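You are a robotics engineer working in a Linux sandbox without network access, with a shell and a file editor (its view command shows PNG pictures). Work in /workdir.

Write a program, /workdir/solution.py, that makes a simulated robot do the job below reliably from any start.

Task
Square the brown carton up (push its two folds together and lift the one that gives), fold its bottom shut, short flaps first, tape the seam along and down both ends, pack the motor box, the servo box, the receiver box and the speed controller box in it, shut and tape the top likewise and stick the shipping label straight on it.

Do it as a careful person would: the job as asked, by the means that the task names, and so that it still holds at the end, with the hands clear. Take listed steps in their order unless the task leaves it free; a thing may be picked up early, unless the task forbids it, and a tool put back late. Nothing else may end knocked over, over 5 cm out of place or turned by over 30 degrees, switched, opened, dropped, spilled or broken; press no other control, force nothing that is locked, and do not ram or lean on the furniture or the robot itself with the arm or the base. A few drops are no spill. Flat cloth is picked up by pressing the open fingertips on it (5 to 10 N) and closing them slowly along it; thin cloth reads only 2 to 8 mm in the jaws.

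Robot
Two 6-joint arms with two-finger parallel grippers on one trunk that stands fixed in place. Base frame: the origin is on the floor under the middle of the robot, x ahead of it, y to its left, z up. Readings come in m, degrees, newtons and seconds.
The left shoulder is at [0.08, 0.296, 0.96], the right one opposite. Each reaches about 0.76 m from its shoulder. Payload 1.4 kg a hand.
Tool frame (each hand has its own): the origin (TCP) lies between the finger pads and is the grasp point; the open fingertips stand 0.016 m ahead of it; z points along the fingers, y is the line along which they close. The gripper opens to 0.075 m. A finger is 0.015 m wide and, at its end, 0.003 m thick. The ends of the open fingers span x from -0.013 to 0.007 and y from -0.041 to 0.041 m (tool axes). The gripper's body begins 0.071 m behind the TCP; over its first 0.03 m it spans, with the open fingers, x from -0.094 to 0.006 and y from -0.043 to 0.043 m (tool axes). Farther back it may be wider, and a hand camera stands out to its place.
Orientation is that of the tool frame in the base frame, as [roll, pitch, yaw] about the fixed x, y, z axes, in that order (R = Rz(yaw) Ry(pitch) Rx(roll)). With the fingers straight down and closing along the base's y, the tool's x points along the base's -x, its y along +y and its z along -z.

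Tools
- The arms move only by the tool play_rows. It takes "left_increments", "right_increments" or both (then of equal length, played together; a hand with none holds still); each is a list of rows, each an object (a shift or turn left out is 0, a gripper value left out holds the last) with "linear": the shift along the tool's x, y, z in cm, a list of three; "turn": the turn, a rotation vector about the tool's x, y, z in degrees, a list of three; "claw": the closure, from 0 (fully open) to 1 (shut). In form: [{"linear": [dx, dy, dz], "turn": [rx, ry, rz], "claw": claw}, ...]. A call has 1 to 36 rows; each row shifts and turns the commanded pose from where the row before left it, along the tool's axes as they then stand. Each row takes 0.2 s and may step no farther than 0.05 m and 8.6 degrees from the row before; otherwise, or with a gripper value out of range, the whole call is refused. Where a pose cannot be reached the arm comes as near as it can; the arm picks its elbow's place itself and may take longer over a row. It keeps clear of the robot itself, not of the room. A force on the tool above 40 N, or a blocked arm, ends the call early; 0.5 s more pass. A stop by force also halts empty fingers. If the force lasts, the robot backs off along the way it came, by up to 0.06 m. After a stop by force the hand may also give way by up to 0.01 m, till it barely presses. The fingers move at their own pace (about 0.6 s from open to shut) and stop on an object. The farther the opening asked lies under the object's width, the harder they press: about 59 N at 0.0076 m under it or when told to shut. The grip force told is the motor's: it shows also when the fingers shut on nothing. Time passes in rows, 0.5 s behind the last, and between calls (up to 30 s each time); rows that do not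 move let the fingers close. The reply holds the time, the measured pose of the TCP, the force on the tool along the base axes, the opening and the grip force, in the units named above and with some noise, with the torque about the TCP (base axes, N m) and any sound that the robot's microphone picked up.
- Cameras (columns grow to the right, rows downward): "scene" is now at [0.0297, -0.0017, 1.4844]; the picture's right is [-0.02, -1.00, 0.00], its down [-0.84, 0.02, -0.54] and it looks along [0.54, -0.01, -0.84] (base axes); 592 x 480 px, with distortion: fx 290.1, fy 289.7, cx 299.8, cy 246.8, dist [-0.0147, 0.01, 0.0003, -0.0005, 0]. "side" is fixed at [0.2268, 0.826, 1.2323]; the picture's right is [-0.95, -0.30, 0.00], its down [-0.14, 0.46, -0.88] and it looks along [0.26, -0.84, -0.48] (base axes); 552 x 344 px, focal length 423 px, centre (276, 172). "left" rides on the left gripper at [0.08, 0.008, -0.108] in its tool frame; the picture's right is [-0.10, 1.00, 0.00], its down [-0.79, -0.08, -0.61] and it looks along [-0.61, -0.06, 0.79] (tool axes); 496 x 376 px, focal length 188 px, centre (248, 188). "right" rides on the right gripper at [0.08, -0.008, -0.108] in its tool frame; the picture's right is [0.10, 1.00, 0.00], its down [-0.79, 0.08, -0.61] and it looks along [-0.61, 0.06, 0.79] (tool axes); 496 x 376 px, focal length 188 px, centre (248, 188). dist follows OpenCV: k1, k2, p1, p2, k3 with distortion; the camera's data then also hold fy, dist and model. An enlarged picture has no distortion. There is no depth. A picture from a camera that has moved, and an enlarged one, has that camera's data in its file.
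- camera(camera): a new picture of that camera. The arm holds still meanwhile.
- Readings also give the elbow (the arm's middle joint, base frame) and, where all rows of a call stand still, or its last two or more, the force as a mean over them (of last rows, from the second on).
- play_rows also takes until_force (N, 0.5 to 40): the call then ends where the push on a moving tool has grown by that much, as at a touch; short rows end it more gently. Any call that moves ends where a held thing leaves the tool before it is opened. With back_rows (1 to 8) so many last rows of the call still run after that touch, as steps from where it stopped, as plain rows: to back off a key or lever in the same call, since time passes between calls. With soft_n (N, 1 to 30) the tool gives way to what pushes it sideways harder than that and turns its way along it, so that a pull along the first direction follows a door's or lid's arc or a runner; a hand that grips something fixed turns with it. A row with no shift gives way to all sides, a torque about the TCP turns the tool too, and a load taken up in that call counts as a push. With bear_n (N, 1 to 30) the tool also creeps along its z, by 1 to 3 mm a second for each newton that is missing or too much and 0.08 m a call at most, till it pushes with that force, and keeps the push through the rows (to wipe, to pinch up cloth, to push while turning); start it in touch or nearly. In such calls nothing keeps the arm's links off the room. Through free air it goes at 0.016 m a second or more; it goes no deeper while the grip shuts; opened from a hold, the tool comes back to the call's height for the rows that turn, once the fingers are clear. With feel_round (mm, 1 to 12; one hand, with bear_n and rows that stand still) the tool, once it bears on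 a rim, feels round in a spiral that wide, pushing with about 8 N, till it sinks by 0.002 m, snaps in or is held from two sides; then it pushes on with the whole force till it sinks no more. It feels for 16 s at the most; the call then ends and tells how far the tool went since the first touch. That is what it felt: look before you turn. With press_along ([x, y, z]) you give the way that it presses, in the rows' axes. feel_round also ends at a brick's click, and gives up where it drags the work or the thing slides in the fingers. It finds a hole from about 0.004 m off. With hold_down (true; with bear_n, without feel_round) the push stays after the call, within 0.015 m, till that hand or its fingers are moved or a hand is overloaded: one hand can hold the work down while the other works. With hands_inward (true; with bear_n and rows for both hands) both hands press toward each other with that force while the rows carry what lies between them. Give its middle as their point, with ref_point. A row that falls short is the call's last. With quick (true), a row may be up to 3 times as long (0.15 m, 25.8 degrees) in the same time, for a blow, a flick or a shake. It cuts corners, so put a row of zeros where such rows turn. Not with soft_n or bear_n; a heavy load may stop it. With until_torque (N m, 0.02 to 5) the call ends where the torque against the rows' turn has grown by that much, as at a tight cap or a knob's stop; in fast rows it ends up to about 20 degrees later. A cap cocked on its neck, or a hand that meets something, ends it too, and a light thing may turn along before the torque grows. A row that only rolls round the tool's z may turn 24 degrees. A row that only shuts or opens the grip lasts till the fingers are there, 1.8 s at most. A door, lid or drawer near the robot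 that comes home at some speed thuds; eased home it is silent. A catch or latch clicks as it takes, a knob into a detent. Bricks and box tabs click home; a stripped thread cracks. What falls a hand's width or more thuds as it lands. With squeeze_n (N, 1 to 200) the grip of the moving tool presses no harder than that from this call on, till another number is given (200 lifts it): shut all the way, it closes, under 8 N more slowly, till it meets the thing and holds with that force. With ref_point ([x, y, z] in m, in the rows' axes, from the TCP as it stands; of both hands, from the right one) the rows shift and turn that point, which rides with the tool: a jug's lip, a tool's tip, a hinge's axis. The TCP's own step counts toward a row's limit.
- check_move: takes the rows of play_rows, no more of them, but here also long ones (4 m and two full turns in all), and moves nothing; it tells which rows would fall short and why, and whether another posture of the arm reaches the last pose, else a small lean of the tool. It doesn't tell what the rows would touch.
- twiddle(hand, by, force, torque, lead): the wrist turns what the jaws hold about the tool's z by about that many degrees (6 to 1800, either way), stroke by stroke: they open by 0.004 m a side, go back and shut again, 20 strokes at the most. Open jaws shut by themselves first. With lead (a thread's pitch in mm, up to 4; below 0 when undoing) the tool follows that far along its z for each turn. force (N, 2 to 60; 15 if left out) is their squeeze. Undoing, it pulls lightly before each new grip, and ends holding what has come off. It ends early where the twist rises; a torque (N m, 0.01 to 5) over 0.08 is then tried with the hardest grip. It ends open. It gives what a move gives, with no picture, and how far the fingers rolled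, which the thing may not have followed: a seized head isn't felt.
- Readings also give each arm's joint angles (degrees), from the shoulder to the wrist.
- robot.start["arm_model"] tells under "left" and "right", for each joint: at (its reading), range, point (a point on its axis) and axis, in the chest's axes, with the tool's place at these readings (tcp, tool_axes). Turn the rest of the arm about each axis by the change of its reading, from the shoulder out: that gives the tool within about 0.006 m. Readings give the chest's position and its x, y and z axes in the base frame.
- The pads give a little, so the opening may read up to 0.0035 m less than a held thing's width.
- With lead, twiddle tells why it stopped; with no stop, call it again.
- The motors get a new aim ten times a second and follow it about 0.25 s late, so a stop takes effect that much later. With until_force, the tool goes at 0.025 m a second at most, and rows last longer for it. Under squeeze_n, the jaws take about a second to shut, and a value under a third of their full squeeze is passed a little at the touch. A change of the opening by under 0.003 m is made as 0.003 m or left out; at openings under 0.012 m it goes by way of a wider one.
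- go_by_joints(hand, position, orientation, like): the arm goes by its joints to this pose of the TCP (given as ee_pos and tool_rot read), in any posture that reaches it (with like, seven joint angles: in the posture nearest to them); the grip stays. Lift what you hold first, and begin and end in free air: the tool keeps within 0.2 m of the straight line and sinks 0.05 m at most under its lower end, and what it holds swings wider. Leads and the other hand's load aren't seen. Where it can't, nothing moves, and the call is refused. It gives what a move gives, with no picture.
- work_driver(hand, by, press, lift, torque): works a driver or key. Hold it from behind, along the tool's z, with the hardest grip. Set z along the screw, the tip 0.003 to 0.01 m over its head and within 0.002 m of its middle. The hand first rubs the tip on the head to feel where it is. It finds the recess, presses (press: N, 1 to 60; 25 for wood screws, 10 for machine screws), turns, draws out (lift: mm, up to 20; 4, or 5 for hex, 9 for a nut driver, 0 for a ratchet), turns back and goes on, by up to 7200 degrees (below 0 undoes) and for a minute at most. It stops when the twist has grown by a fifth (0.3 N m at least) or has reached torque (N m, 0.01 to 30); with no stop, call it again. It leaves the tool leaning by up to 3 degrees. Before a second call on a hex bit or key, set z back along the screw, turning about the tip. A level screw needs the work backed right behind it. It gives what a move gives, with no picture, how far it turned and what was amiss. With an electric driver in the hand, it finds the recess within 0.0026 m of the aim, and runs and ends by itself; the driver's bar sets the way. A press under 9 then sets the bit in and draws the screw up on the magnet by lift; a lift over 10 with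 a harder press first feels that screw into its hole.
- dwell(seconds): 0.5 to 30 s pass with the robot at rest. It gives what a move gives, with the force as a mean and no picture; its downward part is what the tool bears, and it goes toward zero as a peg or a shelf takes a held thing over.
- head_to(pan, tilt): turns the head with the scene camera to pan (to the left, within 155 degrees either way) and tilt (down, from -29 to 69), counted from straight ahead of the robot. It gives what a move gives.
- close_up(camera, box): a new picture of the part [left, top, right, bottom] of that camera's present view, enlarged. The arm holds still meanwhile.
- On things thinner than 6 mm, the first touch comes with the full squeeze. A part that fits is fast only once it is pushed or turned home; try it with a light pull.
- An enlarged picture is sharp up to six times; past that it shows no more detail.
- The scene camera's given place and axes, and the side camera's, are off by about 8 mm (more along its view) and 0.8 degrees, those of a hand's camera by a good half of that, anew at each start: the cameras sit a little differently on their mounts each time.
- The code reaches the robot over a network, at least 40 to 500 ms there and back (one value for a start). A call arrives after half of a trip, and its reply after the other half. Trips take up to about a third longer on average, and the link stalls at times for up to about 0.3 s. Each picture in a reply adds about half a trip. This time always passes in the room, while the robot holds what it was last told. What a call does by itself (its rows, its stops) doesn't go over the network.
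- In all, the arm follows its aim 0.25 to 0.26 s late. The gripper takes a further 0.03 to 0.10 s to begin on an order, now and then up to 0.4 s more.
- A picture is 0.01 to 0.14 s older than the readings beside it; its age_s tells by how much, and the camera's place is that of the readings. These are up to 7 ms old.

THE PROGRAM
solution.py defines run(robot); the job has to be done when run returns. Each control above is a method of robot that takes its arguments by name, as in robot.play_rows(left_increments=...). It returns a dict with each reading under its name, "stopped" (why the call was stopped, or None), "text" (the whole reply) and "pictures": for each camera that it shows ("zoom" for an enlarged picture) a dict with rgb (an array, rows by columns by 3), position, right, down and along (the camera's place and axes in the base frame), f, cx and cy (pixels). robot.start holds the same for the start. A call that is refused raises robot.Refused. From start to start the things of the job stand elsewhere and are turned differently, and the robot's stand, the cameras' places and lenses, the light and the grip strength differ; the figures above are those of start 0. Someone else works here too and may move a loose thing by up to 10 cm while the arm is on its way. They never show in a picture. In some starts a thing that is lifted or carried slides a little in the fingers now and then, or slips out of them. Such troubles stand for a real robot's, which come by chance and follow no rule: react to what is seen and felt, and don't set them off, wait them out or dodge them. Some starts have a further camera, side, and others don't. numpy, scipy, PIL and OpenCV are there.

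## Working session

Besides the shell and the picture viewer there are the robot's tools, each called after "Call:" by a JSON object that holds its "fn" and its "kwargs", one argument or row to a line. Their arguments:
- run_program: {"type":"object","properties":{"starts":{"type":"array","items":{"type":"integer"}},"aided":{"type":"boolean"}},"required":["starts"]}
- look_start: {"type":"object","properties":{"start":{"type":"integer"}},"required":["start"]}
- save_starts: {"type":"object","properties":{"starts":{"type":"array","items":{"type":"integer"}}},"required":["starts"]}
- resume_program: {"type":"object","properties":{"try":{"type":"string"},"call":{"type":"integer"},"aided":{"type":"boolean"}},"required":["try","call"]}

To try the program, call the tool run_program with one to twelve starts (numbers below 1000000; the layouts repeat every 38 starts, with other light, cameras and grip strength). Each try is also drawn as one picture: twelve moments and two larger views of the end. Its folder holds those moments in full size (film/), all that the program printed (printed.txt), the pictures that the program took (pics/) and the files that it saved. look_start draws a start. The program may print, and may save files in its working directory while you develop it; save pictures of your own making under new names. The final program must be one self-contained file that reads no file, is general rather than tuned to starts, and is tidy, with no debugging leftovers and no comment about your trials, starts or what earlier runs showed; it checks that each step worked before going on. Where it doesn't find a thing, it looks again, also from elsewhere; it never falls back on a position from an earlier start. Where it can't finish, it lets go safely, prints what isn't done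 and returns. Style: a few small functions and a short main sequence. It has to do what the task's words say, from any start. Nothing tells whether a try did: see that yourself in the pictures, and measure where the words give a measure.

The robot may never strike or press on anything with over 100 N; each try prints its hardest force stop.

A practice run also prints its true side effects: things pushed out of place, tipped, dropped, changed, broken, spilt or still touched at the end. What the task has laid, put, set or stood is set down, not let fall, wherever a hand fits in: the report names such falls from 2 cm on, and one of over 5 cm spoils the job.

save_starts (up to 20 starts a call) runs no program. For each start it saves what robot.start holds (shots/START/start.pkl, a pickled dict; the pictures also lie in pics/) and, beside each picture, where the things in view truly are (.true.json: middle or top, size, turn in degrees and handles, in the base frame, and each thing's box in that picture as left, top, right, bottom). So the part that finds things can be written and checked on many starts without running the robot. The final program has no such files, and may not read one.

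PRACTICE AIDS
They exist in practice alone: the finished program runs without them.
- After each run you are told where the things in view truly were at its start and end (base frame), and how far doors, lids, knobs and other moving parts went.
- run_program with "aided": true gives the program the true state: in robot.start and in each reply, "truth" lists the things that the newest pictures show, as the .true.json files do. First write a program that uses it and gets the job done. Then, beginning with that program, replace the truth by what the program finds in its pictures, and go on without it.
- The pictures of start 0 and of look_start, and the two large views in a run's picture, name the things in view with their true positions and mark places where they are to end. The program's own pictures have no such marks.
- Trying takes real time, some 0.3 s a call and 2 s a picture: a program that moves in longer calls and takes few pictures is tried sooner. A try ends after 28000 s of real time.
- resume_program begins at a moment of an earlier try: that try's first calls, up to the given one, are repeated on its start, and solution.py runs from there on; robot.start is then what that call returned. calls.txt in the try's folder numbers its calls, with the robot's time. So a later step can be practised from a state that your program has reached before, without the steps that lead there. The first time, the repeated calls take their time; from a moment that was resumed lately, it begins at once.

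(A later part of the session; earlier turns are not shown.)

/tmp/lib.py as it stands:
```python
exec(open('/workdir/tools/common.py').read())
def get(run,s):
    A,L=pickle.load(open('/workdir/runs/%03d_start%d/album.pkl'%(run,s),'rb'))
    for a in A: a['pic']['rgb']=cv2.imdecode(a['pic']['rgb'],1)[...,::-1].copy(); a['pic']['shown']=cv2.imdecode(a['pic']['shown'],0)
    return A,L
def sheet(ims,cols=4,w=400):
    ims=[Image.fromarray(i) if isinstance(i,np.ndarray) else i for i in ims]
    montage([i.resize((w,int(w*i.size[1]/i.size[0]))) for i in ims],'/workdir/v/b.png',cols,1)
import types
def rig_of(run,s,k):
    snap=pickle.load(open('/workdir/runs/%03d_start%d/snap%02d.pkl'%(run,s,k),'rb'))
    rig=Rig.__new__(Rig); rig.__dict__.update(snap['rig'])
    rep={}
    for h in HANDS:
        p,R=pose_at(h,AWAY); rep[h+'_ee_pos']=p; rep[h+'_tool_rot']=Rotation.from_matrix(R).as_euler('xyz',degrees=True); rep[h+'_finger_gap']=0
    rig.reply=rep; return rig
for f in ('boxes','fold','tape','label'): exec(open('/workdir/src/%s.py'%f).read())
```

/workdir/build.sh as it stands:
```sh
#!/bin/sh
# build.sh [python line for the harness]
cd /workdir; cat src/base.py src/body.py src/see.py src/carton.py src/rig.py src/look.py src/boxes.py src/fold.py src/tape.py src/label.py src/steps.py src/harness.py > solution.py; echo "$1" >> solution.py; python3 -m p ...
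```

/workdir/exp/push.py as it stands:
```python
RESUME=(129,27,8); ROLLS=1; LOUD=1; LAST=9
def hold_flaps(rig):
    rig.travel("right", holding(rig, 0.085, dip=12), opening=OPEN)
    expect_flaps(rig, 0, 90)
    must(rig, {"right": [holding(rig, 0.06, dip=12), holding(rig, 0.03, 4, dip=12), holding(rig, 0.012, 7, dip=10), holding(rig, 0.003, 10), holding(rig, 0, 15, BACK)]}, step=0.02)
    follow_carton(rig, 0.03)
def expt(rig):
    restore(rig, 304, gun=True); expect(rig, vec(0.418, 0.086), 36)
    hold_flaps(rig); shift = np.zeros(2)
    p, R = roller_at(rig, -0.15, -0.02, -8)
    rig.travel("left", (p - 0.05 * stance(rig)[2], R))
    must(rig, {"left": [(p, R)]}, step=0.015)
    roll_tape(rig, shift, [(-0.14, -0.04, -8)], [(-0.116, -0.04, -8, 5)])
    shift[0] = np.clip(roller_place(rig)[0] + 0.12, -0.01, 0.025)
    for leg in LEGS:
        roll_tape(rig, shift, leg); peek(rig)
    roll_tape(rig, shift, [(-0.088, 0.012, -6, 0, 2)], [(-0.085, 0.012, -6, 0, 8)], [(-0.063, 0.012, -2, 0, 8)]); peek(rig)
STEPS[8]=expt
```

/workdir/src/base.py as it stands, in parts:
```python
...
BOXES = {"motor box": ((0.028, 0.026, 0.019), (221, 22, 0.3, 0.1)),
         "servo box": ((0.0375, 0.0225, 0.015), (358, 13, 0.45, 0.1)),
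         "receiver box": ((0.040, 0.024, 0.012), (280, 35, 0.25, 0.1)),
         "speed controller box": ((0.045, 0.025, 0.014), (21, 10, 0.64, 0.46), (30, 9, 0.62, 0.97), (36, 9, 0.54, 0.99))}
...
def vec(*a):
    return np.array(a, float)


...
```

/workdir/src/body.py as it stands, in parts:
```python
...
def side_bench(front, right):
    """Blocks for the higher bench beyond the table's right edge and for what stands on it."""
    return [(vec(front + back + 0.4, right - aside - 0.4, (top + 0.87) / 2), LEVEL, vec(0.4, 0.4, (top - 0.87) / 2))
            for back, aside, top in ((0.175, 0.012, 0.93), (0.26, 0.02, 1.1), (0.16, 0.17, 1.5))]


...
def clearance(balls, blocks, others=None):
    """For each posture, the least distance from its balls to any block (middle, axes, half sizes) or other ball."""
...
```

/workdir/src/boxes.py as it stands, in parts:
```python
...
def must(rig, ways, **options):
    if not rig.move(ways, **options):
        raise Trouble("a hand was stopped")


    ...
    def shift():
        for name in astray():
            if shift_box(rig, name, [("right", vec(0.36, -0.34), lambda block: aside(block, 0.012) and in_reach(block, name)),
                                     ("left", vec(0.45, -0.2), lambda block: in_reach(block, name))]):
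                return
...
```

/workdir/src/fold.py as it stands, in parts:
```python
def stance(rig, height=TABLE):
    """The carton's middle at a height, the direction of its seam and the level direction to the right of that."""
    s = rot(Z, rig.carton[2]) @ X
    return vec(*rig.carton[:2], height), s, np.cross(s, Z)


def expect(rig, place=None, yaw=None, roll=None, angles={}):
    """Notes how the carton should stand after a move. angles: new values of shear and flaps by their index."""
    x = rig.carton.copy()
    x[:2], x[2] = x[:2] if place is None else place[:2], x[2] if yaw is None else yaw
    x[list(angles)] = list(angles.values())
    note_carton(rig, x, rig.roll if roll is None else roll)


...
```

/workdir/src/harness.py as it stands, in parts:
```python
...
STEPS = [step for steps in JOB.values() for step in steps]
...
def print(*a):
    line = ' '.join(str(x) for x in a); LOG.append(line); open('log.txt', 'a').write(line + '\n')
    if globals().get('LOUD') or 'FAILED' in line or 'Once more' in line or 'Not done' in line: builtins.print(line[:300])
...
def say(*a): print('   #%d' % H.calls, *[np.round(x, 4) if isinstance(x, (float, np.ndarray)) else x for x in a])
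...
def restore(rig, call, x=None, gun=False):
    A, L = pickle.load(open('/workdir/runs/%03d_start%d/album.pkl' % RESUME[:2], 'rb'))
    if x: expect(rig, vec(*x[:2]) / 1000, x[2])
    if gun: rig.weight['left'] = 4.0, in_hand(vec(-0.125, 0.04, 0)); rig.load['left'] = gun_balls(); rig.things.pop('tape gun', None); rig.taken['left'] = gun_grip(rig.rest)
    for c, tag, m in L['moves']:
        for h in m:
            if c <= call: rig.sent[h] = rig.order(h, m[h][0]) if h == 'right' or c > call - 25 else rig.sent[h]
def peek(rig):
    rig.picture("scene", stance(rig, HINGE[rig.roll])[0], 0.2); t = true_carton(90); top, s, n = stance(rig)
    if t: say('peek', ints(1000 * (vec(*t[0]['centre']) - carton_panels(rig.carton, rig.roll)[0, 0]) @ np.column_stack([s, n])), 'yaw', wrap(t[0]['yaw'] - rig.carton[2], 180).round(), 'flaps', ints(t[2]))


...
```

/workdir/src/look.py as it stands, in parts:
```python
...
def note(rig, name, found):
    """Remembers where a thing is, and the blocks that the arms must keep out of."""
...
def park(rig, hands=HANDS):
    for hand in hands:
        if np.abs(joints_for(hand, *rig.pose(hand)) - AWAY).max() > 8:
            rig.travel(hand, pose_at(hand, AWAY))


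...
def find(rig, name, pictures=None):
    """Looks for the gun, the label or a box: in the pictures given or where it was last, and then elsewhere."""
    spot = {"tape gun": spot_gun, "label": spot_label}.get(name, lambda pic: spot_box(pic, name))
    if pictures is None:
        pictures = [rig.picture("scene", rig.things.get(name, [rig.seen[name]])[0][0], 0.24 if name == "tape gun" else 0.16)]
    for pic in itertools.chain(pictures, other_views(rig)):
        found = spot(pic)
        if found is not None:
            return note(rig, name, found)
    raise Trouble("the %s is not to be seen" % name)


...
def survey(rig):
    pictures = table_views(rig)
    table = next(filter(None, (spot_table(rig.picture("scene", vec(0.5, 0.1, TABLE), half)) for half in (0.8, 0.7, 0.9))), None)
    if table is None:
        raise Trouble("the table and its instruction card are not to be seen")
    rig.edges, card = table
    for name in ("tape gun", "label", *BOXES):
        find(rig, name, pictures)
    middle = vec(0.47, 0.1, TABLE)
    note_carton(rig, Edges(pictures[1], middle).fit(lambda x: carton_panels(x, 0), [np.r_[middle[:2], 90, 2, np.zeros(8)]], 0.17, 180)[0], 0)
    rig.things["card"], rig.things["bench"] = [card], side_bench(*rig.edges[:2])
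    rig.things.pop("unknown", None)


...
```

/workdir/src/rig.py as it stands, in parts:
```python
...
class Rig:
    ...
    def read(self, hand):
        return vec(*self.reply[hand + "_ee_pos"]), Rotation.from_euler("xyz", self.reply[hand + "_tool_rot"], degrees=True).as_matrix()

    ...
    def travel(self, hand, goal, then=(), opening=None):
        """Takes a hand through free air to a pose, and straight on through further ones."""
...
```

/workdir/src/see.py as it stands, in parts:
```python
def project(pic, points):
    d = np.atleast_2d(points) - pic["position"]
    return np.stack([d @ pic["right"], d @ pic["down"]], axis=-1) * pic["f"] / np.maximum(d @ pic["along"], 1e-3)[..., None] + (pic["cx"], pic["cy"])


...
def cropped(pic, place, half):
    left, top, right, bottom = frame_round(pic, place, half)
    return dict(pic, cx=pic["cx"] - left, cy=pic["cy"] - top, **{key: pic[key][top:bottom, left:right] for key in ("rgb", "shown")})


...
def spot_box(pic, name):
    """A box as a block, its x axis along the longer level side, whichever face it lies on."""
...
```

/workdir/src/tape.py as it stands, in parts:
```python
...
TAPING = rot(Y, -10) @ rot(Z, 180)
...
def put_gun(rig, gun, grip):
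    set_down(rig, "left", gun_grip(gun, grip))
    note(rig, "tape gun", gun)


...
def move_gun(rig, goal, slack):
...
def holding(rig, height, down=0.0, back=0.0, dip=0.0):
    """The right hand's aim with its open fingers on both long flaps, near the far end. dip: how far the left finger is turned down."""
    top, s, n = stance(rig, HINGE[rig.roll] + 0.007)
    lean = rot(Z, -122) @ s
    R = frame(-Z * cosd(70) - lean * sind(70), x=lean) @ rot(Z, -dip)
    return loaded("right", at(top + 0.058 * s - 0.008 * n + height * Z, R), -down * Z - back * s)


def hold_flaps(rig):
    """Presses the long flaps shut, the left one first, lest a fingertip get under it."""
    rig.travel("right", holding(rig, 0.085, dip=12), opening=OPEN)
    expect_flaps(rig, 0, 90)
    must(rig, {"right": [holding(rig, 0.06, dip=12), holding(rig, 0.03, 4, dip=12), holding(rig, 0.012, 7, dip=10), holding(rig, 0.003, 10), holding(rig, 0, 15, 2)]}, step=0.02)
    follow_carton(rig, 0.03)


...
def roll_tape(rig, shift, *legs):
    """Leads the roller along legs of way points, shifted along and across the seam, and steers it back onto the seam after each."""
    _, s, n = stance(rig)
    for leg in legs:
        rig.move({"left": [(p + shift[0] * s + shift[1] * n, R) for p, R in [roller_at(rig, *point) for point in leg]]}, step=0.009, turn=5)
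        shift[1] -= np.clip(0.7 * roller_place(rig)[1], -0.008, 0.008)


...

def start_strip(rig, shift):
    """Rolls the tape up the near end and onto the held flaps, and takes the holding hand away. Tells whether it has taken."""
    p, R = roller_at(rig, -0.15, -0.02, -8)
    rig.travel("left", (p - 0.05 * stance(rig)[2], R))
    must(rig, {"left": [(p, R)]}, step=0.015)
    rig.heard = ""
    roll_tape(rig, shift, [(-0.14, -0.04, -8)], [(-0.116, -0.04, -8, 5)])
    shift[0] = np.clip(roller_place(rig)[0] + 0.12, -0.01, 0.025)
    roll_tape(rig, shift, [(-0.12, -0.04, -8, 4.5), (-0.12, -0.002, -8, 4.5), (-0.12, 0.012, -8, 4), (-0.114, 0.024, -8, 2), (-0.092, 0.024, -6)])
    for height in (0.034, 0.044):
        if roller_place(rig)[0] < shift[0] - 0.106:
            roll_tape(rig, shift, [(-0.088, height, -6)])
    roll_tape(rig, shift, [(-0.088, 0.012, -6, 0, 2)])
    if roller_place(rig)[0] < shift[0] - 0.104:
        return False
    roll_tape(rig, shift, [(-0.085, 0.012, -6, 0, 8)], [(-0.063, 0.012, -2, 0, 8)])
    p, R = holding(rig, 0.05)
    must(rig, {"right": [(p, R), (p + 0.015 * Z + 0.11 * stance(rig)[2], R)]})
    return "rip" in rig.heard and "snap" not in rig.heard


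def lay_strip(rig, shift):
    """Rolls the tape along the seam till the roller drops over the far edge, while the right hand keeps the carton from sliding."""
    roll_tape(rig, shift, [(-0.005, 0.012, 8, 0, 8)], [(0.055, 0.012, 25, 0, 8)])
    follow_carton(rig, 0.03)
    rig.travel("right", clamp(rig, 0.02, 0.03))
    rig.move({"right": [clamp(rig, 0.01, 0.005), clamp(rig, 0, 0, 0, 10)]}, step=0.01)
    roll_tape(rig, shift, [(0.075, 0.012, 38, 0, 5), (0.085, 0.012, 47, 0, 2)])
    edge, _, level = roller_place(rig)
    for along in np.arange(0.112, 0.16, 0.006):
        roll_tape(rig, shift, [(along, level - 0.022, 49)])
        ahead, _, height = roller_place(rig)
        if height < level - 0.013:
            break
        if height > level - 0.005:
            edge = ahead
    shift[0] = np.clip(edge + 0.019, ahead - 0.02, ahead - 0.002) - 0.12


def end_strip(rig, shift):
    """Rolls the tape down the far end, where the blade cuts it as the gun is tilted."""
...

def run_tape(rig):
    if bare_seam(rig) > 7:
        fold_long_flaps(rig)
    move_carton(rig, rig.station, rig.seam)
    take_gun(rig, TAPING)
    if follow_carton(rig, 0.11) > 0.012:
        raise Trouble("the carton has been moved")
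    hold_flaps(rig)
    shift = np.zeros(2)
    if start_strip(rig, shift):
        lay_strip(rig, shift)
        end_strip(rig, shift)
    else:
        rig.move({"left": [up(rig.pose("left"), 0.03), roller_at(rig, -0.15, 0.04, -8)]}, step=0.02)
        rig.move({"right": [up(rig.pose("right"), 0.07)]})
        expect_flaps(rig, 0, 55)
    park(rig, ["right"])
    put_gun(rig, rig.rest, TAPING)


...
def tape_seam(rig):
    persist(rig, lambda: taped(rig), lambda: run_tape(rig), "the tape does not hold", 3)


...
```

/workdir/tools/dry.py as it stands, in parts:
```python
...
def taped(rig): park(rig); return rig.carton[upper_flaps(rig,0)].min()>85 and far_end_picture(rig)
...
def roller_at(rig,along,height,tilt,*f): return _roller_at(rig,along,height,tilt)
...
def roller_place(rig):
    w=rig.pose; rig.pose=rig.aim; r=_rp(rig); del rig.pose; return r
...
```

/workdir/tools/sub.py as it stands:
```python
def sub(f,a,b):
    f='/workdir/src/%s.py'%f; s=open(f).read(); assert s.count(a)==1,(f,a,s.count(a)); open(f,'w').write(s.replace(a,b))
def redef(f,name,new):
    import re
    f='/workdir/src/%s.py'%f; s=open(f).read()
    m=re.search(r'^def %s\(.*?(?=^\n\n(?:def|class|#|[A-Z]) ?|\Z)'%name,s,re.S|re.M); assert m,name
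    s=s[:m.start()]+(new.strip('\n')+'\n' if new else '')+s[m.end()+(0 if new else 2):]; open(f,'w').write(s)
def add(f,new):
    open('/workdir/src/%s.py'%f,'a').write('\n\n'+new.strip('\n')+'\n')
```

Call:
{"fn": "resume_program", "kwargs": {
  "try": "129_start27",
  "call": 304,
  "aided": true
}}

```text
start 27: the program ran to its end; ended at 783 s after 22 calls; force stops 0; side effects: spares carton front bottom is still touched; spares gun is still touched; picture: runs/130_start27/film.png
truly, at the start (base frame, m): brown carton middle [0.509, 0.205, 0.722], turned -105.0 degrees; motor box middle [0.42, -0.202, 0.739], turned -159.0 degrees; brown carton inside top [0.466, 0.217, 0.798], turned -105.0 degrees; servo box middle [0.564, -0.308, 0.735], turned 39.0 degrees; receiver box middle [0.441, -0.101, 0.732], turned -82.0 degrees; speed controller box middle [0.612, -0.115, 0.734], turned -89.0 degrees; shipping label middle [0.569, 0.401, 0.795], turned -91.0 degrees; brown carton left bottom flap middle [0.435, 0.256, 0.728], turned to 0.0 degrees (shut 90.0, open 0.0); brown carton front bottom flap middle [0.423, 0.228, 0.722], turned to 0.0 degrees (shut 90.0, open 0.0); brown carton back bottom flap middle [0.383, 0.084, 0.731], turned to 0.0 degrees (shut 90.0, open 0.0); brown carton left wall middle [0.517, 0.234, 0.728], turned to 2.0 degrees (shut 90.0, open 0.0); brown carton right bottom flap middle [0.379, 0.054, 0.724], turned to -0.0 degrees (shut 90.0, open 0.0); brown carton back wall middle [0.469, 0.06, 0.731], turned to 178.0 degrees (shut 90.0, open 0.0); brown carton right wall middle [0.461, 0.031, 0.724], turned to 2.0 degrees (shut 90.0, open 0.0); brown carton left top flap middle [0.599, 0.211, 0.728],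 turned to 0.0 degrees (shut 90.0, open 0.0); brown carton front top flap middle [0.594, 0.181, 0.722], turned to 0.0 degrees (shut 90.0, open 0.0)
truly, at the end (base frame, m): brown carton middle [0.384, 0.147, 0.846], turned -146.0 degrees; motor box middle [0.362, -0.332, 0.739], turned 173.0 degrees; brown carton inside top [0.428, 0.084, 0.891], turned -146.0 degrees; servo box middle [0.564, -0.308, 0.735], turned 39.0 degrees; receiver box middle [0.422, -0.39, 0.732], turned 46.0 degrees; speed controller box middle [0.612, -0.115, 0.734], turned -89.0 degrees; shipping label middle [0.569, 0.401, 0.795], turned -91.0 degrees; brown carton left bottom flap middle [0.486, 0.123, 0.893], turned to 90.0 degrees (shut 90.0, open 0.0); brown carton front bottom flap middle [0.406, 0.116, 0.897], turned to 90.3 degrees (shut 90.0, open 0.0); brown carton back bottom flap middle [0.452, 0.054, 0.897], turned to 90.2 degrees (shut 90.0, open 0.0); red tape gun middle [0.328, 0.013, 1.049], turned 30.0 degrees; brown carton left wall middle [0.517, 0.145, 0.846], turned to 91.3 degrees (shut 90.0, open 0.0); brown carton right bottom flap middle [0.372, 0.047, 0.893], turned to 90.0 degrees (shut 90.0, open 0.0); brown carton back wall middle [0.474, 0.022, 0.846], turned to 88.7 degrees (shut 90.0, open 0.0); brown carton right wall middle [0.341, 0.025, 0.846], turned to 91.3 degrees (shut 90.0, open 0.0); brown carton left top flap middle [0.517, 0.145, 0.761], turned to 0.4 degrees (shut 90.0, open 0.0)
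truly, parts that move: brown carton left bottom flap turns from 90 (shut) to 0 (open) degrees: 0 at the start, -0.8 to 141.5 on the way, 90 at the end; brown carton front bottom flap turns from 90 (shut) to 0 (open) degrees: 0 at the start, 0 to 90.3 on the way, 90.3 at the end; brown carton back bottom flap turns from 90 (shut) to 0 (open) degrees: 0 at the start, -1 to 90.2 on the way, 90.2 at the end; brown carton left wall turns from 90 (shut) to 0 (open) degrees: 2 at the start, 2 to 135 on the way, 91.3 at the end; brown carton right bottom flap turns from 90 (shut) to 0 (open) degrees: -0 at the start, -0.4 to 143.7 on the way, 90 at the end; brown carton back wall turns from 90 (shut) to 0 (open) degrees: 178 at the start, 45 to 178 on the way, 88.7 at the end; brown carton right wall turns from 90 (shut) to 0 (open) degrees: 2 at the start, 2 to 135 on the way, 91.3 at the end; brown carton left top flap turns from 90 (shut) to 0 (open) degrees: 0 at the start, 0 to 0.4 on the way, 0.4 at the end
   #293 gun in hand 68 -19 8
   #293 carton r90 423 78 35 92 |  s0.10 err 0 0 1 0 1 flaps 90 89 90 90 ? ? ? 0
   #296 roller (-0.14, -0.04, -8) at -141 -4 -38 al -8 shift 0 3 gap 22
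   #297 expt heard: rip
   #297 roller (-0.116, -0.04, -8, 5) at -107 -2 -37 al -9 shift 0 4 gap 22
   #298 expt heard: rip
   #298 roller (-0.12, -0.02, -8, 4.5) at -107 -2 -21 al -8 shift 13 5 gap 22
   #299 gun in hand 71 -24 6
   #299 peek 11 1 yaw -1.0 flaps 90 88 90 90 ? ? ? 0
   #300 expt heard: rip
   #300 roller (-0.12, -0.002, -8, 4.5) at -106 -1 -2 al -8 shift 13 6 gap 22
   #301 gun in hand 71 -25 7
   #301 peek 11 0 yaw -1.0 flaps 90 88 90 90 ? ? ? 0
   #302 roller (-0.12, 0.012, -8, 4) at -79 -2 18 al -13 shift 13 7 gap 22
   #303 gun in hand 71 -22 6
   #303 peek 11 0 yaw -1.0 flaps 90 88 90 90 ? ? ? 0
   #304 roller (-0.114, 0.024, -8, 2) at -85 2 29 al -11 shift 13 6 gap 22
   #305 gun in hand 71 -24 6
   #305 peek 11 0 yaw -1.0 flaps 90 88 90 90 ? ? ? 0
   #306 roller (-0.092, 0.024, -6) at -78 4 25 al -6 shift 13 4 gap 22
   #307 gun in hand 72 -22 6
   #307 peek 11 0 yaw -1.0 flaps 90 88 90 90 ? ? ? 0
   #308 roller (-0.088, 0.012, -6, 0, 2) at -76 1 14 al -6 shift 13 3 gap 22
   #309 expt heard: rip
   #309 roller (-0.085, 0.012, -6, 0, 8) at -76 -3 11 al -6 shift 13 5 gap 22
   #310 expt heard: rip
   #310 roller (-0.063, 0.012, -2, 0, 8) at -57 0 11 al -2 shift 13 5 gap 22
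   #311 gun in hand 69 -22 6
   #311 peek 10 -2 yaw -1.0 flaps 90 90 90 90 ? ? ? 0
== 9 expt done: call 311, clock 782, cpu 2
```

```bash
cd /workdir; cat /tmp/dry.out | grep -v "tape_seam:arms -[0-9](start_strip/roll_tape) tape_seam:arms -[0-9](start_strip/roll_tape)$" | cut -c1-220; wc -l /tmp/dry.out; ./build.sh "$(cat exp/push.py)
BACK=4; LEGS=[[(-0.12, -0.04, -8, 5.5), (-0.12, -0.02, -8, 6.5), (-0.12, -0.002, -8, 6.5), (-0.12, 0.004, -8, 4.5), (-0.12, 0.012, -8, 3), (-0.114, 0.024, -8, 1), (-0.092, 0.024, -6)]]"
```

```text
2 calls 364 cpu 12 4 tape_seam:arms 0(start_strip/roll_tape) tape_seam:arms -2(start_strip/roll_tape)
8 calls 354 cpu 11 3 tape_seam:arms -1(start_strip/roll_tape) pack:motor  0(take_box/pick_up) tape_seam:arms -3(start_strip/roll_tape)
11 calls 355 cpu 12 3 tape_seam:arms -1(start_strip/roll_tape) pack:motor  0(take_box/pick_up) tape_seam:arms -3(start_strip/roll_tape)
17 calls 353 cpu 12 3 tape_seam:arms 0(start_strip/roll_tape) tape_seam:arms -2(start_strip/roll_tape)
22 calls 341 cpu 11 2 tape_seam:arms -1(start_strip/roll_tape) pack:motor  0(take_box/pick_up) tape_seam:arms -3(start_strip/roll_tape)
26 calls 341 cpu 11 2 tape_seam:arms -1(start_strip/roll_tape) pack:servo  0(take_box/pick_up) tape_seam:arms -3(start_strip/roll_tape)
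38 /tmp/dry.out
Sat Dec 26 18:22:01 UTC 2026
```

Call:
{"fn": "resume_program", "kwargs": {
  "try": "129_start27",
  "call": 304,
  "aided": true
}}

```text
start 27: the program ran to its end; ended at 779 s after 14 calls; force stops 0; side effects: spares carton front bottom is still touched; spares gun is still touched; picture: runs/131_start27/film.png
truly, at the start (base frame, m): brown carton middle [0.509, 0.205, 0.722], turned -105.0 degrees; motor box middle [0.42, -0.202, 0.739], turned -159.0 degrees; brown carton inside top [0.466, 0.217, 0.798], turned -105.0 degrees; servo box middle [0.564, -0.308, 0.735], turned 39.0 degrees; receiver box middle [0.441, -0.101, 0.732], turned -82.0 degrees; speed controller box middle [0.612, -0.115, 0.734], turned -89.0 degrees; shipping label middle [0.569, 0.401, 0.795], turned -91.0 degrees; brown carton left bottom flap middle [0.435, 0.256, 0.728], turned to 0.0 degrees (shut 90.0, open 0.0); brown carton front bottom flap middle [0.423, 0.228, 0.722], turned to 0.0 degrees (shut 90.0, open 0.0); brown carton back bottom flap middle [0.383, 0.084, 0.731], turned to 0.0 degrees (shut 90.0, open 0.0); brown carton left wall middle [0.517, 0.234, 0.728], turned to 2.0 degrees (shut 90.0, open 0.0); brown carton right bottom flap middle [0.379, 0.054, 0.724], turned to -0.0 degrees (shut 90.0, open 0.0); brown carton back wall middle [0.469, 0.06, 0.731], turned to 178.0 degrees (shut 90.0, open 0.0); brown carton right wall middle [0.461, 0.031, 0.724], turned to 2.0 degrees (shut 90.0, open 0.0); brown carton left top flap middle [0.599, 0.211, 0.728], turned to 0.0 degrees (shut 90.0, open 0.0); brown carton front top flap middle [0.594, 0.181, 0.722], turned to 0.0 degrees (shut 90.0, open 0.0)
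truly, at the end (base frame, m): brown carton middle [0.376, 0.141, 0.846], turned -145.0 degrees; motor box middle [0.362, -0.332, 0.739], turned 173.0 degrees; servo box middle [0.564, -0.308, 0.735], turned 39.0 degrees; receiver box middle [0.422, -0.39, 0.732], turned 46.0 degrees; speed controller box middle [0.612, -0.115, 0.734], turned -89.0 degrees; shipping label middle [0.569, 0.401, 0.795], turned -91.0 degrees; brown carton front bottom flap middle [0.399, 0.11, 0.897], turned to 90.3 degrees (shut 90.0, open 0.0); brown carton back bottom flap middle [0.446, 0.049, 0.897], turned to 90.2 degrees (shut 90.0, open 0.0); brown carton left wall middle [0.509, 0.141, 0.846], turned to 91.1 degrees (shut 90.0, open 0.0); red tape gun middle [0.323, 0.008, 1.05], turned 21.0 degrees; brown carton right bottom flap middle [0.366, 0.04, 0.893], turned to 90.1 degrees (shut 90.0, open 0.0); brown carton back wall middle [0.468, 0.018, 0.846], turned to 88.9 degrees (shut 90.0, open 0.0); brown carton right wall middle [0.335, 0.017, 0.846], turned to 91.1 degrees (shut 90.0, open 0.0); brown carton left top flap middle [0.509, 0.141, 0.761], turned to 0.4 degrees (shut 90.0, open 0.0); brown carton front top flap middle [0.377, 0.141, 0.758], turned to 0.4 degrees (shut 90.0, open 0.0); brown carton right top flap middle [0.335, 0.017, 0.761], turned to 0.0 degrees (shut 90.0, open 0.0)
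truly, parts that move: brown carton left bottom flap turns from 90 (shut) to 0 (open) degrees: 0 at the start, 0 to 90.1 on the way, 90.1 at the end; brown carton front bottom flap turns from 90 (shut) to 0 (open) degrees: 0 at the start, 0 to 90.3 on the way, 90.3 at the end; brown carton back bottom flap turns from 90 (shut) to 0 (open) degrees: 0 at the start, 0 to 90.2 on the way, 90.2 at the end; brown carton left wall turns from 90 (shut) to 0 (open) degrees: 2 at the start, 2 to 91.4 on the way, 91.1 at the end; brown carton right bottom flap turns from 90 (shut) to 0 (open) degrees: -0 at the start, -0 to 90.1 on the way, 90.1 at the end; brown carton back wall turns from 90 (shut) to 0 (open) degrees: 178 at the start, 88.6 to 178 on the way, 88.9 at the end; brown carton right wall turns from 90 (shut) to 0 (open) degrees: 2 at the start, 2 to 91.4 on the way, 91.1 at the end; brown carton left top flap turns from 90 (shut) to 0 (open) degrees: 0 at the start, 0 to 0.4 on the way, 0.4 at the end
   #293 gun in hand 68 -19 8
   #293 carton r90 422 78 35 92 |  s0.09 err -1 -1 1 0 1 flaps 90 88 90 90 ? ? ? 0
   #296 roller (-0.14, -0.04, -8) at -141 -4 -39 al -8 shift 0 3 gap 22
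   #297 expt heard: rip
   #297 roller (-0.116, -0.04, -8, 5) at -114 0 -37 al -9 shift 0 3 gap 22
   #298 expt heard: rip
   #298 roller (-0.092, 0.024, -6) at -85 0 26 al -7 shift 6 3 gap 22
   #299 gun in hand 72 -21 6
   #299 peek 2 0 yaw -0.0 flaps 90 88 90 90 -1 ? ? 0
   #300 roller (-0.088, 0.012, -6, 0, 2) at -83 0 14 al -6 shift 6 3 gap 22
   #301 expt heard: rip
   #301 roller (-0.085, 0.012, -6, 0, 8) at -83 -2 11 al -6 shift 6 5 gap 22
   #302 expt heard: rip
   #302 roller (-0.063, 0.012, -2, 0, 8) at -63 1 11 al -1 shift 6 4 gap 22
   #303 gun in hand 68 -22 7
   #303 peek 1 -2 yaw -0.0 flaps 90 90 90 90 0 ? ? 0
== 9 expt done: call 303, clock 779, cpu 1
```

```bash
cd /workdir; cat > /tmp/t6.py <<'E'
import os,re,sys
exec(open('/tmp/lib.py').read())
ims=[]
for run in map(int,sys.argv[1:]):
    A,L=get(run,27)
    for a in A[1:]:
        p=cropped(a['pic'],vec(0.335,0.02,0.88),0.085); ims.append(p['rgb']); print(len(ims)-1,run,a['call'],end=' | ')
sheet(ims,4,380)
E
python3 /tmp/t6.py 130 131
```

```text
0 130 299 | 1 130 301 | 2 130 303 | 3 130 305 | 4 130 307 | 5 130 311 | 6 131 299 | 7 131 303 | 
```

View /workdir/v/b.png

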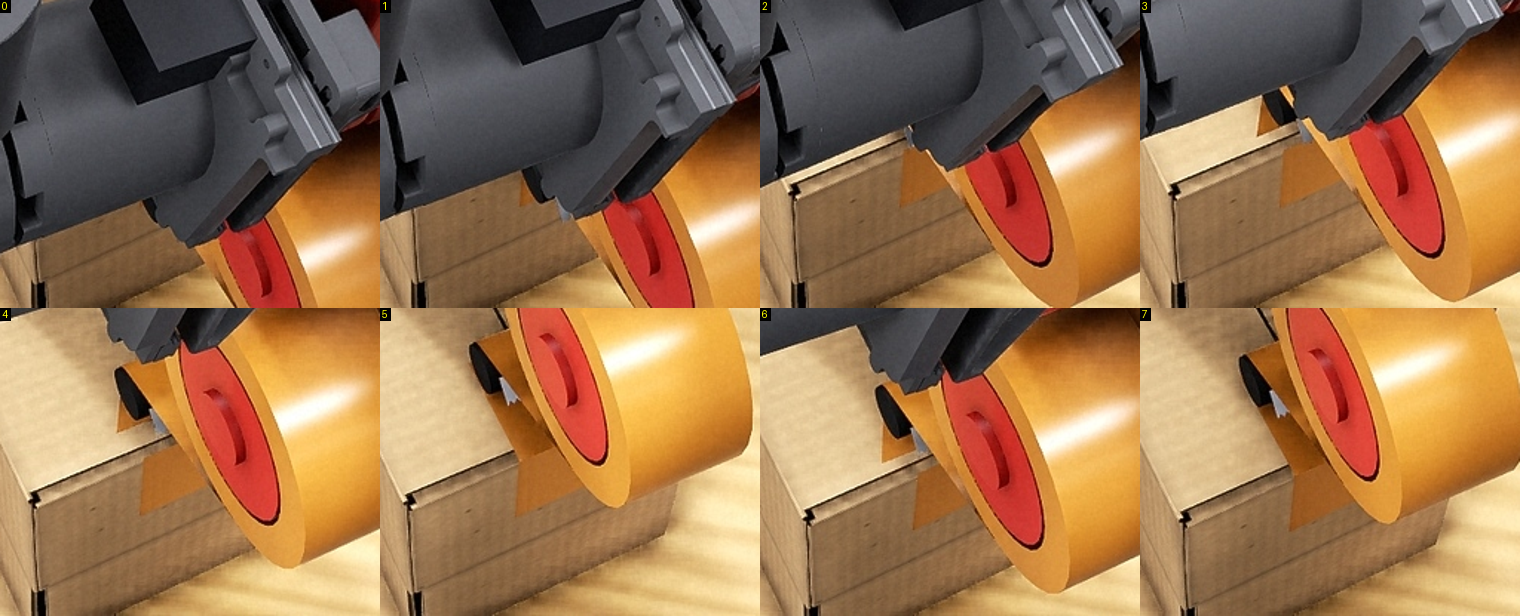

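```bash
cd /workdir; cat > /tmp/e3.py <<'E'
exec(open('/workdir/tools/sub.py').read())
sub('tape','holding(rig, 0, 15, 2)]','holding(rig, 0, 15, 4)]')
redef('tape','start_strip','''
def start_strip(rig, shift):
    """Rolls the tape up the near end and onto the held flaps, and takes the holding hand away. Tells whether it has taken."""
    p, R = roller_at(rig, -0.15, -0.02, -8)
    rig.travel("left", (p - 0.05 * stance(rig)[2], R))
    must(rig, {"left": [(p, R)]}, step=0.015)
    roll_tape(rig, shift, [(-0.14, -0.04, -8)], [(-0.116, -0.04, -8, 5)])
    shift[0] = np.clip(roller_place(rig)[0] + 0.12, -0.01, 0.025)
    # the strip breaks if the roller leaves the wall short of the edge, or comes down far beyond it
    roll_tape(rig, shift, [(-0.12, -0.04, -8, 5.5), (-0.12, -0.025, -8, 6.5), (-0.12, -0.004, -8, 6.5)],
              [(-0.12, 0.004, -8, 4.5), (-0.12, 0.012, -8, 3), (-0.114, 0.024, -8, 1), (-0.096, 0.024, -6)])
    for height in (0.034, 0.044):
        if roller_place(rig)[0] < shift[0] - 0.107:
            roll_tape(rig, shift, [(-0.092, height, -6)])
    rig.heard = ""
    roll_tape(rig, shift, [(-0.094, 0.012, -6, 0, 2)])
    if roller_place(rig)[0] < shift[0] - 0.106:
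        return False
    roll_tape(rig, shift, [(-0.091, 0.012, -6, 0, 9.5)], [(-0.063, 0.012, -2, 0, 9.5)])
    p, R = holding(rig, 0.05)
    must(rig, {"right": [(p, R), (p + 0.015 * Z + 0.11 * stance(rig)[2], R)]})
    return "rip" in rig.heard and "snap" not in rig.heard
''')
sub('tape','[(-0.005, 0.012, 8, 0, 8)]','[(-0.005, 0.012, 8, 0, 9.5)]')
sub('tape','"the tape does not hold", 3)','"the tape does not hold", 5)')
E
python3 /tmp/e3.py; cat > exp/pass.py <<'E'
RESUME=(129,27,8); ROLLS=1; LOUD=1; LAST=9
def expt(rig):
    restore(rig, 304, gun=True); expect(rig, vec(0.418, 0.086), 36)
    hold_flaps(rig); shift = np.zeros(2)
    say(start_strip(rig, shift)); peek(rig)
    lay_strip(rig, shift); end_strip(rig, shift)
    park(rig, ["right"]); put_gun(rig, rig.rest, TAPING); say(taped(rig))
STEPS[8]=expt
E
./build.sh "$(cat exp/pass.py)"
```

```text
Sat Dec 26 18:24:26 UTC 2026
```

Call:
{"fn": "resume_program", "kwargs": {
  "try": "129_start27",
  "call": 304,
  "aided": true
}}

```text
start 27: the program ran to its end; ended at 857 s after 45 calls; force stops 0; side effects: none; picture: runs/132_start27/film.png
truly, at the start (base frame, m): brown carton middle [0.509, 0.205, 0.722], turned -105.0 degrees; motor box middle [0.42, -0.202, 0.739], turned -159.0 degrees; brown carton inside top [0.466, 0.217, 0.798], turned -105.0 degrees; servo box middle [0.564, -0.308, 0.735], turned 39.0 degrees; receiver box middle [0.441, -0.101, 0.732], turned -82.0 degrees; speed controller box middle [0.612, -0.115, 0.734], turned -89.0 degrees; shipping label middle [0.569, 0.401, 0.795], turned -91.0 degrees; brown carton left bottom flap middle [0.435, 0.256, 0.728], turned to 0.0 degrees (shut 90.0, open 0.0); brown carton front bottom flap middle [0.423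, 0.228, 0.722], turned to 0.0 degrees (shut 90.0, open 0.0); brown carton back bottom flap middle [0.383, 0.084, 0.731], turned to 0.0 degrees (shut 90.0, open 0.0); brown carton left wall middle [0.517, 0.234, 0.728], turned to 2.0 degrees (shut 90.0, open 0.0); brown carton right bottom flap middle [0.379, 0.054, 0.724], turned to -0.0 degrees (shut 90.0, open 0.0); brown carton back wall middle [0.469, 0.06, 0.731], turned to 178.0 degrees (shut 90.0, open 0.0); brown carton right wall middle [0.461, 0.031, 0.724], turned to 2.0 degrees (shut 90.0, open 0.0); brown carton left top flap middle [0.599, 0.211, 0.728], turned to 0.0 degrees (shut 90.0, open 0.0); brown carton front top flap middle [0.594, 0.181, 0.722], turned to 0.0 degrees (shut 90.0, open 0.0)
truly, at the end (base frame, m): brown carton middle [0.386, 0.147, 0.846], turned -145.0 degrees; motor box middle [0.362, -0.332, 0.739], turned 173.0 degrees; brown carton inside top [0.43, 0.084, 0.891], turned -145.0 degrees; servo box middle [0.564, -0.308, 0.735], turned 39.0 degrees; receiver box middle [0.422, -0.39, 0.732], turned 46.0 degrees; speed controller box middle [0.612, -0.115, 0.734], turned -89.0 degrees; shipping label middle [0.569, 0.401, 0.795], turned -91.0 degrees; brown carton left bottom flap middle [0.488, 0.124, 0.893], turned to 90.0 degrees (shut 90.0, open 0.0); brown carton left wall middle [0.518, 0.147, 0.846], turned to 90.9 degrees (shut 90.0, open 0.0); brown carton front bottom flap middle [0.408, 0.116, 0.897], turned to 90.3 degrees (shut 90.0, open 0.0); brown carton back bottom flap middle [0.454, 0.054, 0.897], turned to 90.2 degrees (shut 90.0, open 0.0); brown carton left top flap middle [0.518, 0.146, 0.762], turned to 0.4 degrees (shut 90.0, open 0.0); brown carton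 back wall middle [0.476, 0.023, 0.846], turned to 89.1 degrees (shut 90.0, open 0.0); brown carton right bottom flap middle [0.375, 0.046, 0.893], turned to 90.0 degrees (shut 90.0, open 0.0); label feeder middle [0.595, 0.401, 0.757], turned -91.0 degrees; brown carton front top flap middle [0.386, 0.147, 0.758], turned to -0.1 degrees (shut 90.0, open 0.0)
truly, parts that move: brown carton left bottom flap turns from 90 (shut) to 0 (open) degrees: 0 at the start, 0 to 90.1 on the way, 90 at the end; brown carton front bottom flap turns from 90 (shut) to 0 (open) degrees: 0 at the start, 0 to 90.3 on the way, 90.3 at the end; brown carton back bottom flap turns from 90 (shut) to 0 (open) degrees: 0 at the start, 0 to 90.3 on the way, 90.2 at the end; brown carton left wall turns from 90 (shut) to 0 (open) degrees: 2 at the start, 2 to 91.4 on the way, 90.9 at the end; brown carton right bottom flap turns from 90 (shut) to 0 (open) degrees: -0 at the start, -0 to 90.1 on the way, 90 at the end; brown carton back wall turns from 90 (shut) to 0 (open) degrees: 178 at the start, 88.6 to 178 on the way, 89.1 at the end; brown carton right wall turns from 90 (shut) to 0 (open) degrees: 2 at the start, 2 to 91.4 on the way, 90.9 at the end; brown carton left top flap turns from 90 (shut) to 0 (open) degrees: 0 at the start, 0 to 0.4 on the way, 0.4 at the end
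   #293 gun in hand 68 -19 8
   #293 carton r90 423 78 35 92 |  s0.09 err 0 -1 1 0 1 flaps 90 88 90 90 ? ? ? 0
   #296 roller (-0.14, -0.04, -8) at -140 -5 -38 al -8 shift 0 4 gap 22
   #297 expt heard: rip
   #297 roller (-0.116, -0.04, -8, 5) at -113 1 -37 al -9 shift 0 3 gap 22
   #298 expt heard: rip
   #298 roller (-0.12, -0.004, -8, 6.5) at -109 -3 -4 al -9 shift 7 5 gap 22
   #299 expt heard: rip
   #299 roller (-0.096, 0.024, -6) at -88 2 26 al -7 shift 7 3 gap 22
   #300 roller (-0.094, 0.012, -6, 0, 2) at -87 5 17 al -6 shift 7 0 gap 22
   #301 roller (-0.091, 0.012, -6, 0, 9.5) at -87 -5 11 al -6 shift 7 3 gap 22
   #302 expt heard: rip
   #302 roller (-0.063, 0.012, -2, 0, 9.5) at -63 -1 10 al -1 shift 7 4 gap 22
   #303 True
   #304 gun in hand 69 -21 7
   #304 peek 2 -3 yaw 0.0 flaps 90 90 90 90 ? 2 ? 0
   #305 expt heard: rip, rip
   #305 roller (-0.005, 0.012, 8, 0, 9.5) at -9 -2 10 al 9 shift 7 5 gap 22
   #306 expt heard: rip, rip
   #306 roller (0.055, 0.012, 25, 0, 8) at 58 0 9 al 25 shift 7 6 gap 22
   #307 gun in hand 69 -23 6
   #307 carton r90 421 81 35 92 |  s0.08 err -2 -1 1 0 1 flaps 90 90 90 90 ? 2 ? ?
   #310 expt heard: rip
   #310 roller (0.085, 0.012, 47, 0, 2) at 97 6 10 al 45 shift 7 1 gap 22
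   #311 expt heard: rip
   #311 roller (0.112, -0.012285129531898066, 49) at 100 -2 7 al 53 shift 7 3 gap 22
   #312 roller (0.11800000000000001, -0.012285129531898066, 49) at 103 -3 7 al 54 shift 7 5 gap 22
   #313 roller (0.12400000000000001, -0.012285129531898066, 49) at 110 -1 7 al 54 shift 7 6 gap 22
   #314 roller (0.13, -0.012285129531898066, 49) at 133 3 -8 al 49 shift 7 3 gap 22
   #316 expt heard: rip
   #316 roller (0.12, -0.012, 52, -5) at 127 1 -11 al 52 shift 9 2 gap 22
   #317 expt heard: rip
   #317 roller (0.12, -0.061, 55, -5) at 127 0 -59 al 55 shift 9 3 gap 22
   #318 roller (0.12, -0.061, 45, -5) at 126 -1 -61 al 45 shift 9 4 gap 22
   #319 expt heard: snap
   #319 roller (0.12, -0.061, 35, -5) at 128 1 -58 al 35 shift 9 3 gap 22
   #320 roller (0.145, -0.055, 38) at 156 2 -54 al 37 shift 9 1 gap 22
   #328 note tape gun [0.3738 0.4556 0.749 ] [-104.  339. -311.] 55
   #330 carton r90 432 85 35 90 |  s0.12 err 1 0 1 0 ?
   #334 True
== 9 expt done: call 334, clock 856, cpu 4
```

```bash
cd /workdir; cat > /tmp/e4.py <<'E'
exec(open('/workdir/tools/sub.py').read())
sub('tape','''    rig.heard = ""
    roll_tape(rig, shift, [(-0.094, 0.012, -6, 0, 2)])''','''    roll_tape(rig, shift, [(-0.094, 0.012, -6, 0, 2)])''')
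sub('tape','''    roll_tape(rig, shift, [(-0.14, -0.04, -8)], [(-0.116''','''    rig.heard = ""
    roll_tape(rig, shift, [(-0.14, -0.04, -8)], [(-0.116''')
sub('tape','return "rip" in rig.heard and "snap" not in rig.heard','return rig.heard.count("rip") > 2 and "snap" not in rig.heard')
sub('tape','''def run_tape(rig):
''','''def run_tape(rig):
    move_gun(rig, rig.rest, 0.04)
''')
E
python3 /tmp/e4.py; cat > /tmp/t4.py <<'E'
import os
exec(open('/tmp/lib.py').read())
A,L=get(129,33); ims=[]
for a in A:
    if a['call'] in (62,63,64):
        out=[]; im=a['pic']['rgb'].copy()
        for n in ('tape gun','label',*BOXES):
            r={'tape gun':spot_gun,'label':spot_label}.get(n,lambda p:spot_box(p,n))(a['pic'])
            if r is not None:
                out.append((n[:5],r[0].round(3).tolist())); u=np.int32(project(a['pic'],r[0])[0]).tolist(); cv2.circle(im,u,5,(0,255,0),-1); cv2.putText(im,n[:5],u,0,0.7,(0,255,255),2)
        print(a['call'],out); ims.append(im)
A,L=get(132,27); ims+=[a['pic']['rgb'] for a in A[-3:]]
sheet(ims,3,520)
E
python3 /tmp/t4.py
```

```text
62 [('motor', [0.389, -0.213, 0.739]), ('servo', [0.554, -0.118, 0.735]), ('recei', [0.409, -0.287, 0.732]), ('speed', [0.637, -0.234, 0.734])]
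63 [('label', [0.653, 0.421, 0.795]), ('servo', [0.554, -0.118, 0.735]), ('speed', [0.839, 0.039, 0.745])]
64 [('tape ', [0.696, 0.541, 0.749]), ('label', [0.652, 0.422, 0.795])]
```

View /workdir/v/b.png

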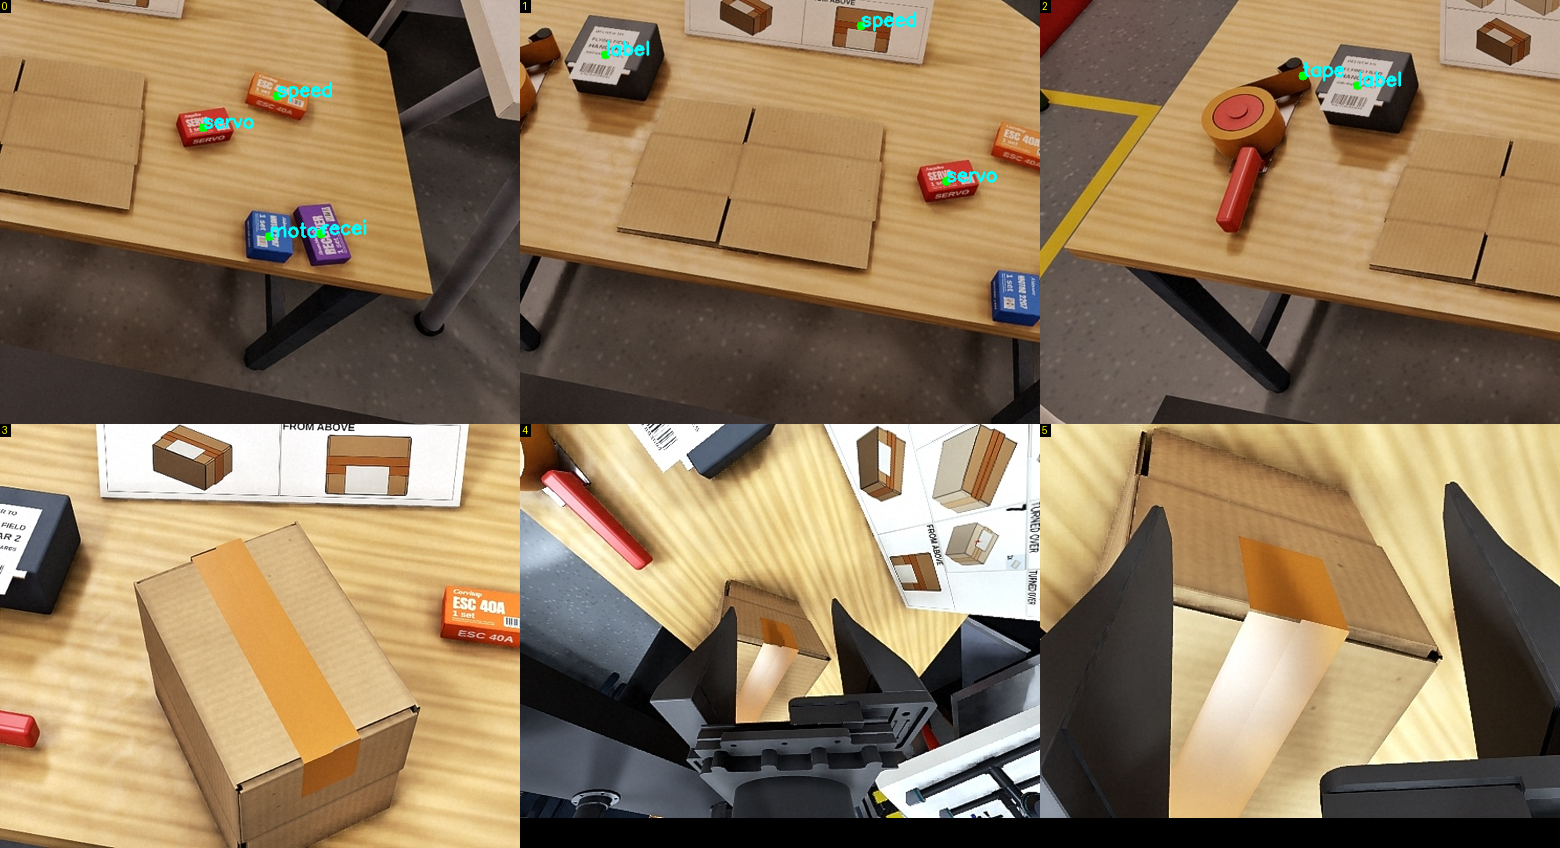

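```bash
cd /workdir; cat > /tmp/e5.py <<'E'
exec(open('/workdir/tools/sub.py').read())
sub('look','''        if found is not None:
            return note(rig, name, found)
''','''        # what seems to lie behind the instruction card is a drawing on it
        if found is not None and clearance(np.linspace([*pic["position"], 0], [*found[0], 0], 200), rig.things["card"]) > -0.005:
            return note(rig, name, found)
''')
sub('look','''    rig.edges, card = table
''','''    rig.edges, rig.things["card"] = table[0], [table[1]]
''')
sub('look','''    rig.things["card"], rig.things["bench"] = [card], side_bench(*rig.edges[:2])''','''    rig.things["bench"] = side_bench(*rig.edges[:2])''')
E
python3 /tmp/e5.py; grep -n -B12 -A10 "Once more" runs/129_start28/log.txt | cut -c1-170; grep -n -B8 -A8 "Once more, since a hand was stopped" runs/126_start21/log.txt | cut -c1-170
```

```text
62-   #315 roller (0.12, -0.061, 55, -5) at 131 1 -64 al 54 shift 10 1 gap 22
63-   #316 roller (0.12, -0.061, 45, -5) at 130 -1 -64 al 45 shift 10 1 gap 22
64-   #317 tape_seam heard: snap
65-   #317 roller (0.12, -0.061, 35, -5) at 135 2 -58 al 34 shift 10 0 gap 22
66-   #318 roller (0.145, -0.055, 38) at 158 1 -55 al 37 shift 10 -1 gap 22
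67-   #327 note tape gun [0.3406 0.488  0.749 ] [-135.  376. -311.] 63
68-   #329 carton r90 435 82 35 90 |  s0.11 err 1 1 1 0 ?
69-== 9 tape_seam done: call 333, clock 793, cpu 16
70-   #335 carton r90 435 82 35 90 |  s0.11 err 1 1 1 0 ?
71-   #345 carton r180 435 24 95 90 |  s0.17 err 0 -1 0 -1 ?
72-   #346 carton r180 435 24 95 90 |  s0.17 err 0 -1 0 -1 ?
73-   #352 turn_upright stopped in row 31 (right hand): the force on the tool passed its limit at 40 N (the readings are from after the stop); the command
74:Once more, since a hand was stopped.
75-   #357 carton r270 373 -2 95 90 |  s0.08 err 0 2 0 0 ?
76-   #358 carton r270 371 -2 96 92 |  s0.07 err -2 0 0 1 ?
77-   #359 carton r270 371 -2 96 92 |  s0.08 err -2 0 0 1 ?
78-   #360 carton r270 373 -2 96 92 |  s0.07 err -1 0 0 1 ?
79-   #369 carton r270 379 -1 90 92 |  s0.07 err -3 -1 0 0 ?
80-   #370 carton r270 379 -1 90 92 |  s0.07 err -3 -1 0 0 ?
81-== 10 turn_upright done: call 370, clock 938, cpu 53
82-   #371 carton r270 382 0 89 90 | 0 18 s0.09 err 0 2 0 -1 ?
83-   #372 carton r270 380 0 91 92 | 0 18 s0.08 err -2 1 0 1 ?
84-   #381 carton r270 380 -3 91 92 | -60 -57 s0.13 err 0 -1 0 1 ?
31-   #335 carton r90 428 75 38 92 | 57 54 s0.15 err 2 -1 1 0 ?
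32-== 8 fold_long_flaps done: call 335, clock 732, cpu 16
33-   #336 carton r90 428 75 38 92 |  s0.15 err 2 -1 1 0 ?
34-   #338 carton r90 428 75 38 92 |  s0.15 err 2 -1 1 0 ?
35-   #340 carton r90 428 75 38 92 | 57 54 s0.15 err 2 -1 1 0 ?
36-   #341 carton r90 428 75 38 92 |  s0.15 err 2 -1 1 0 ?
37-   #344 handle 0 2 0 ('err', '1 -1 0', 0.0)
38-   #349 tape_seam stopped in row 5 (left hand): the held thing left the tool; the commanded pose is now the measured one
39:Once more, since a hand was stopped.
40-   #352 carton r90 428 75 38 92 |  s0.15 err 2 0 1 0 ?
41-   #354 carton r90 428 75 38 92 |  s0.15 err 2 -1 1 0 ?
42-   #356 carton r90 428 75 38 92 | 57 54 s0.15 err 2 -1 1 0 ?
43-   #357 carton r90 428 75 38 92 |  s0.15 err 2 -1 1 0 ?
44-   #360 handle 1 2 0 ('err', '0 -2 0', 0.3)
45-   #366 gun in hand 67 -18 9
46-   #370 gun in hand 67 -19 10
47-   #370 carton r90 434 65 37 92 |  s0.08 err 1 0 1 0 0 flaps 90 89 90 90 ? ? ? 0
```

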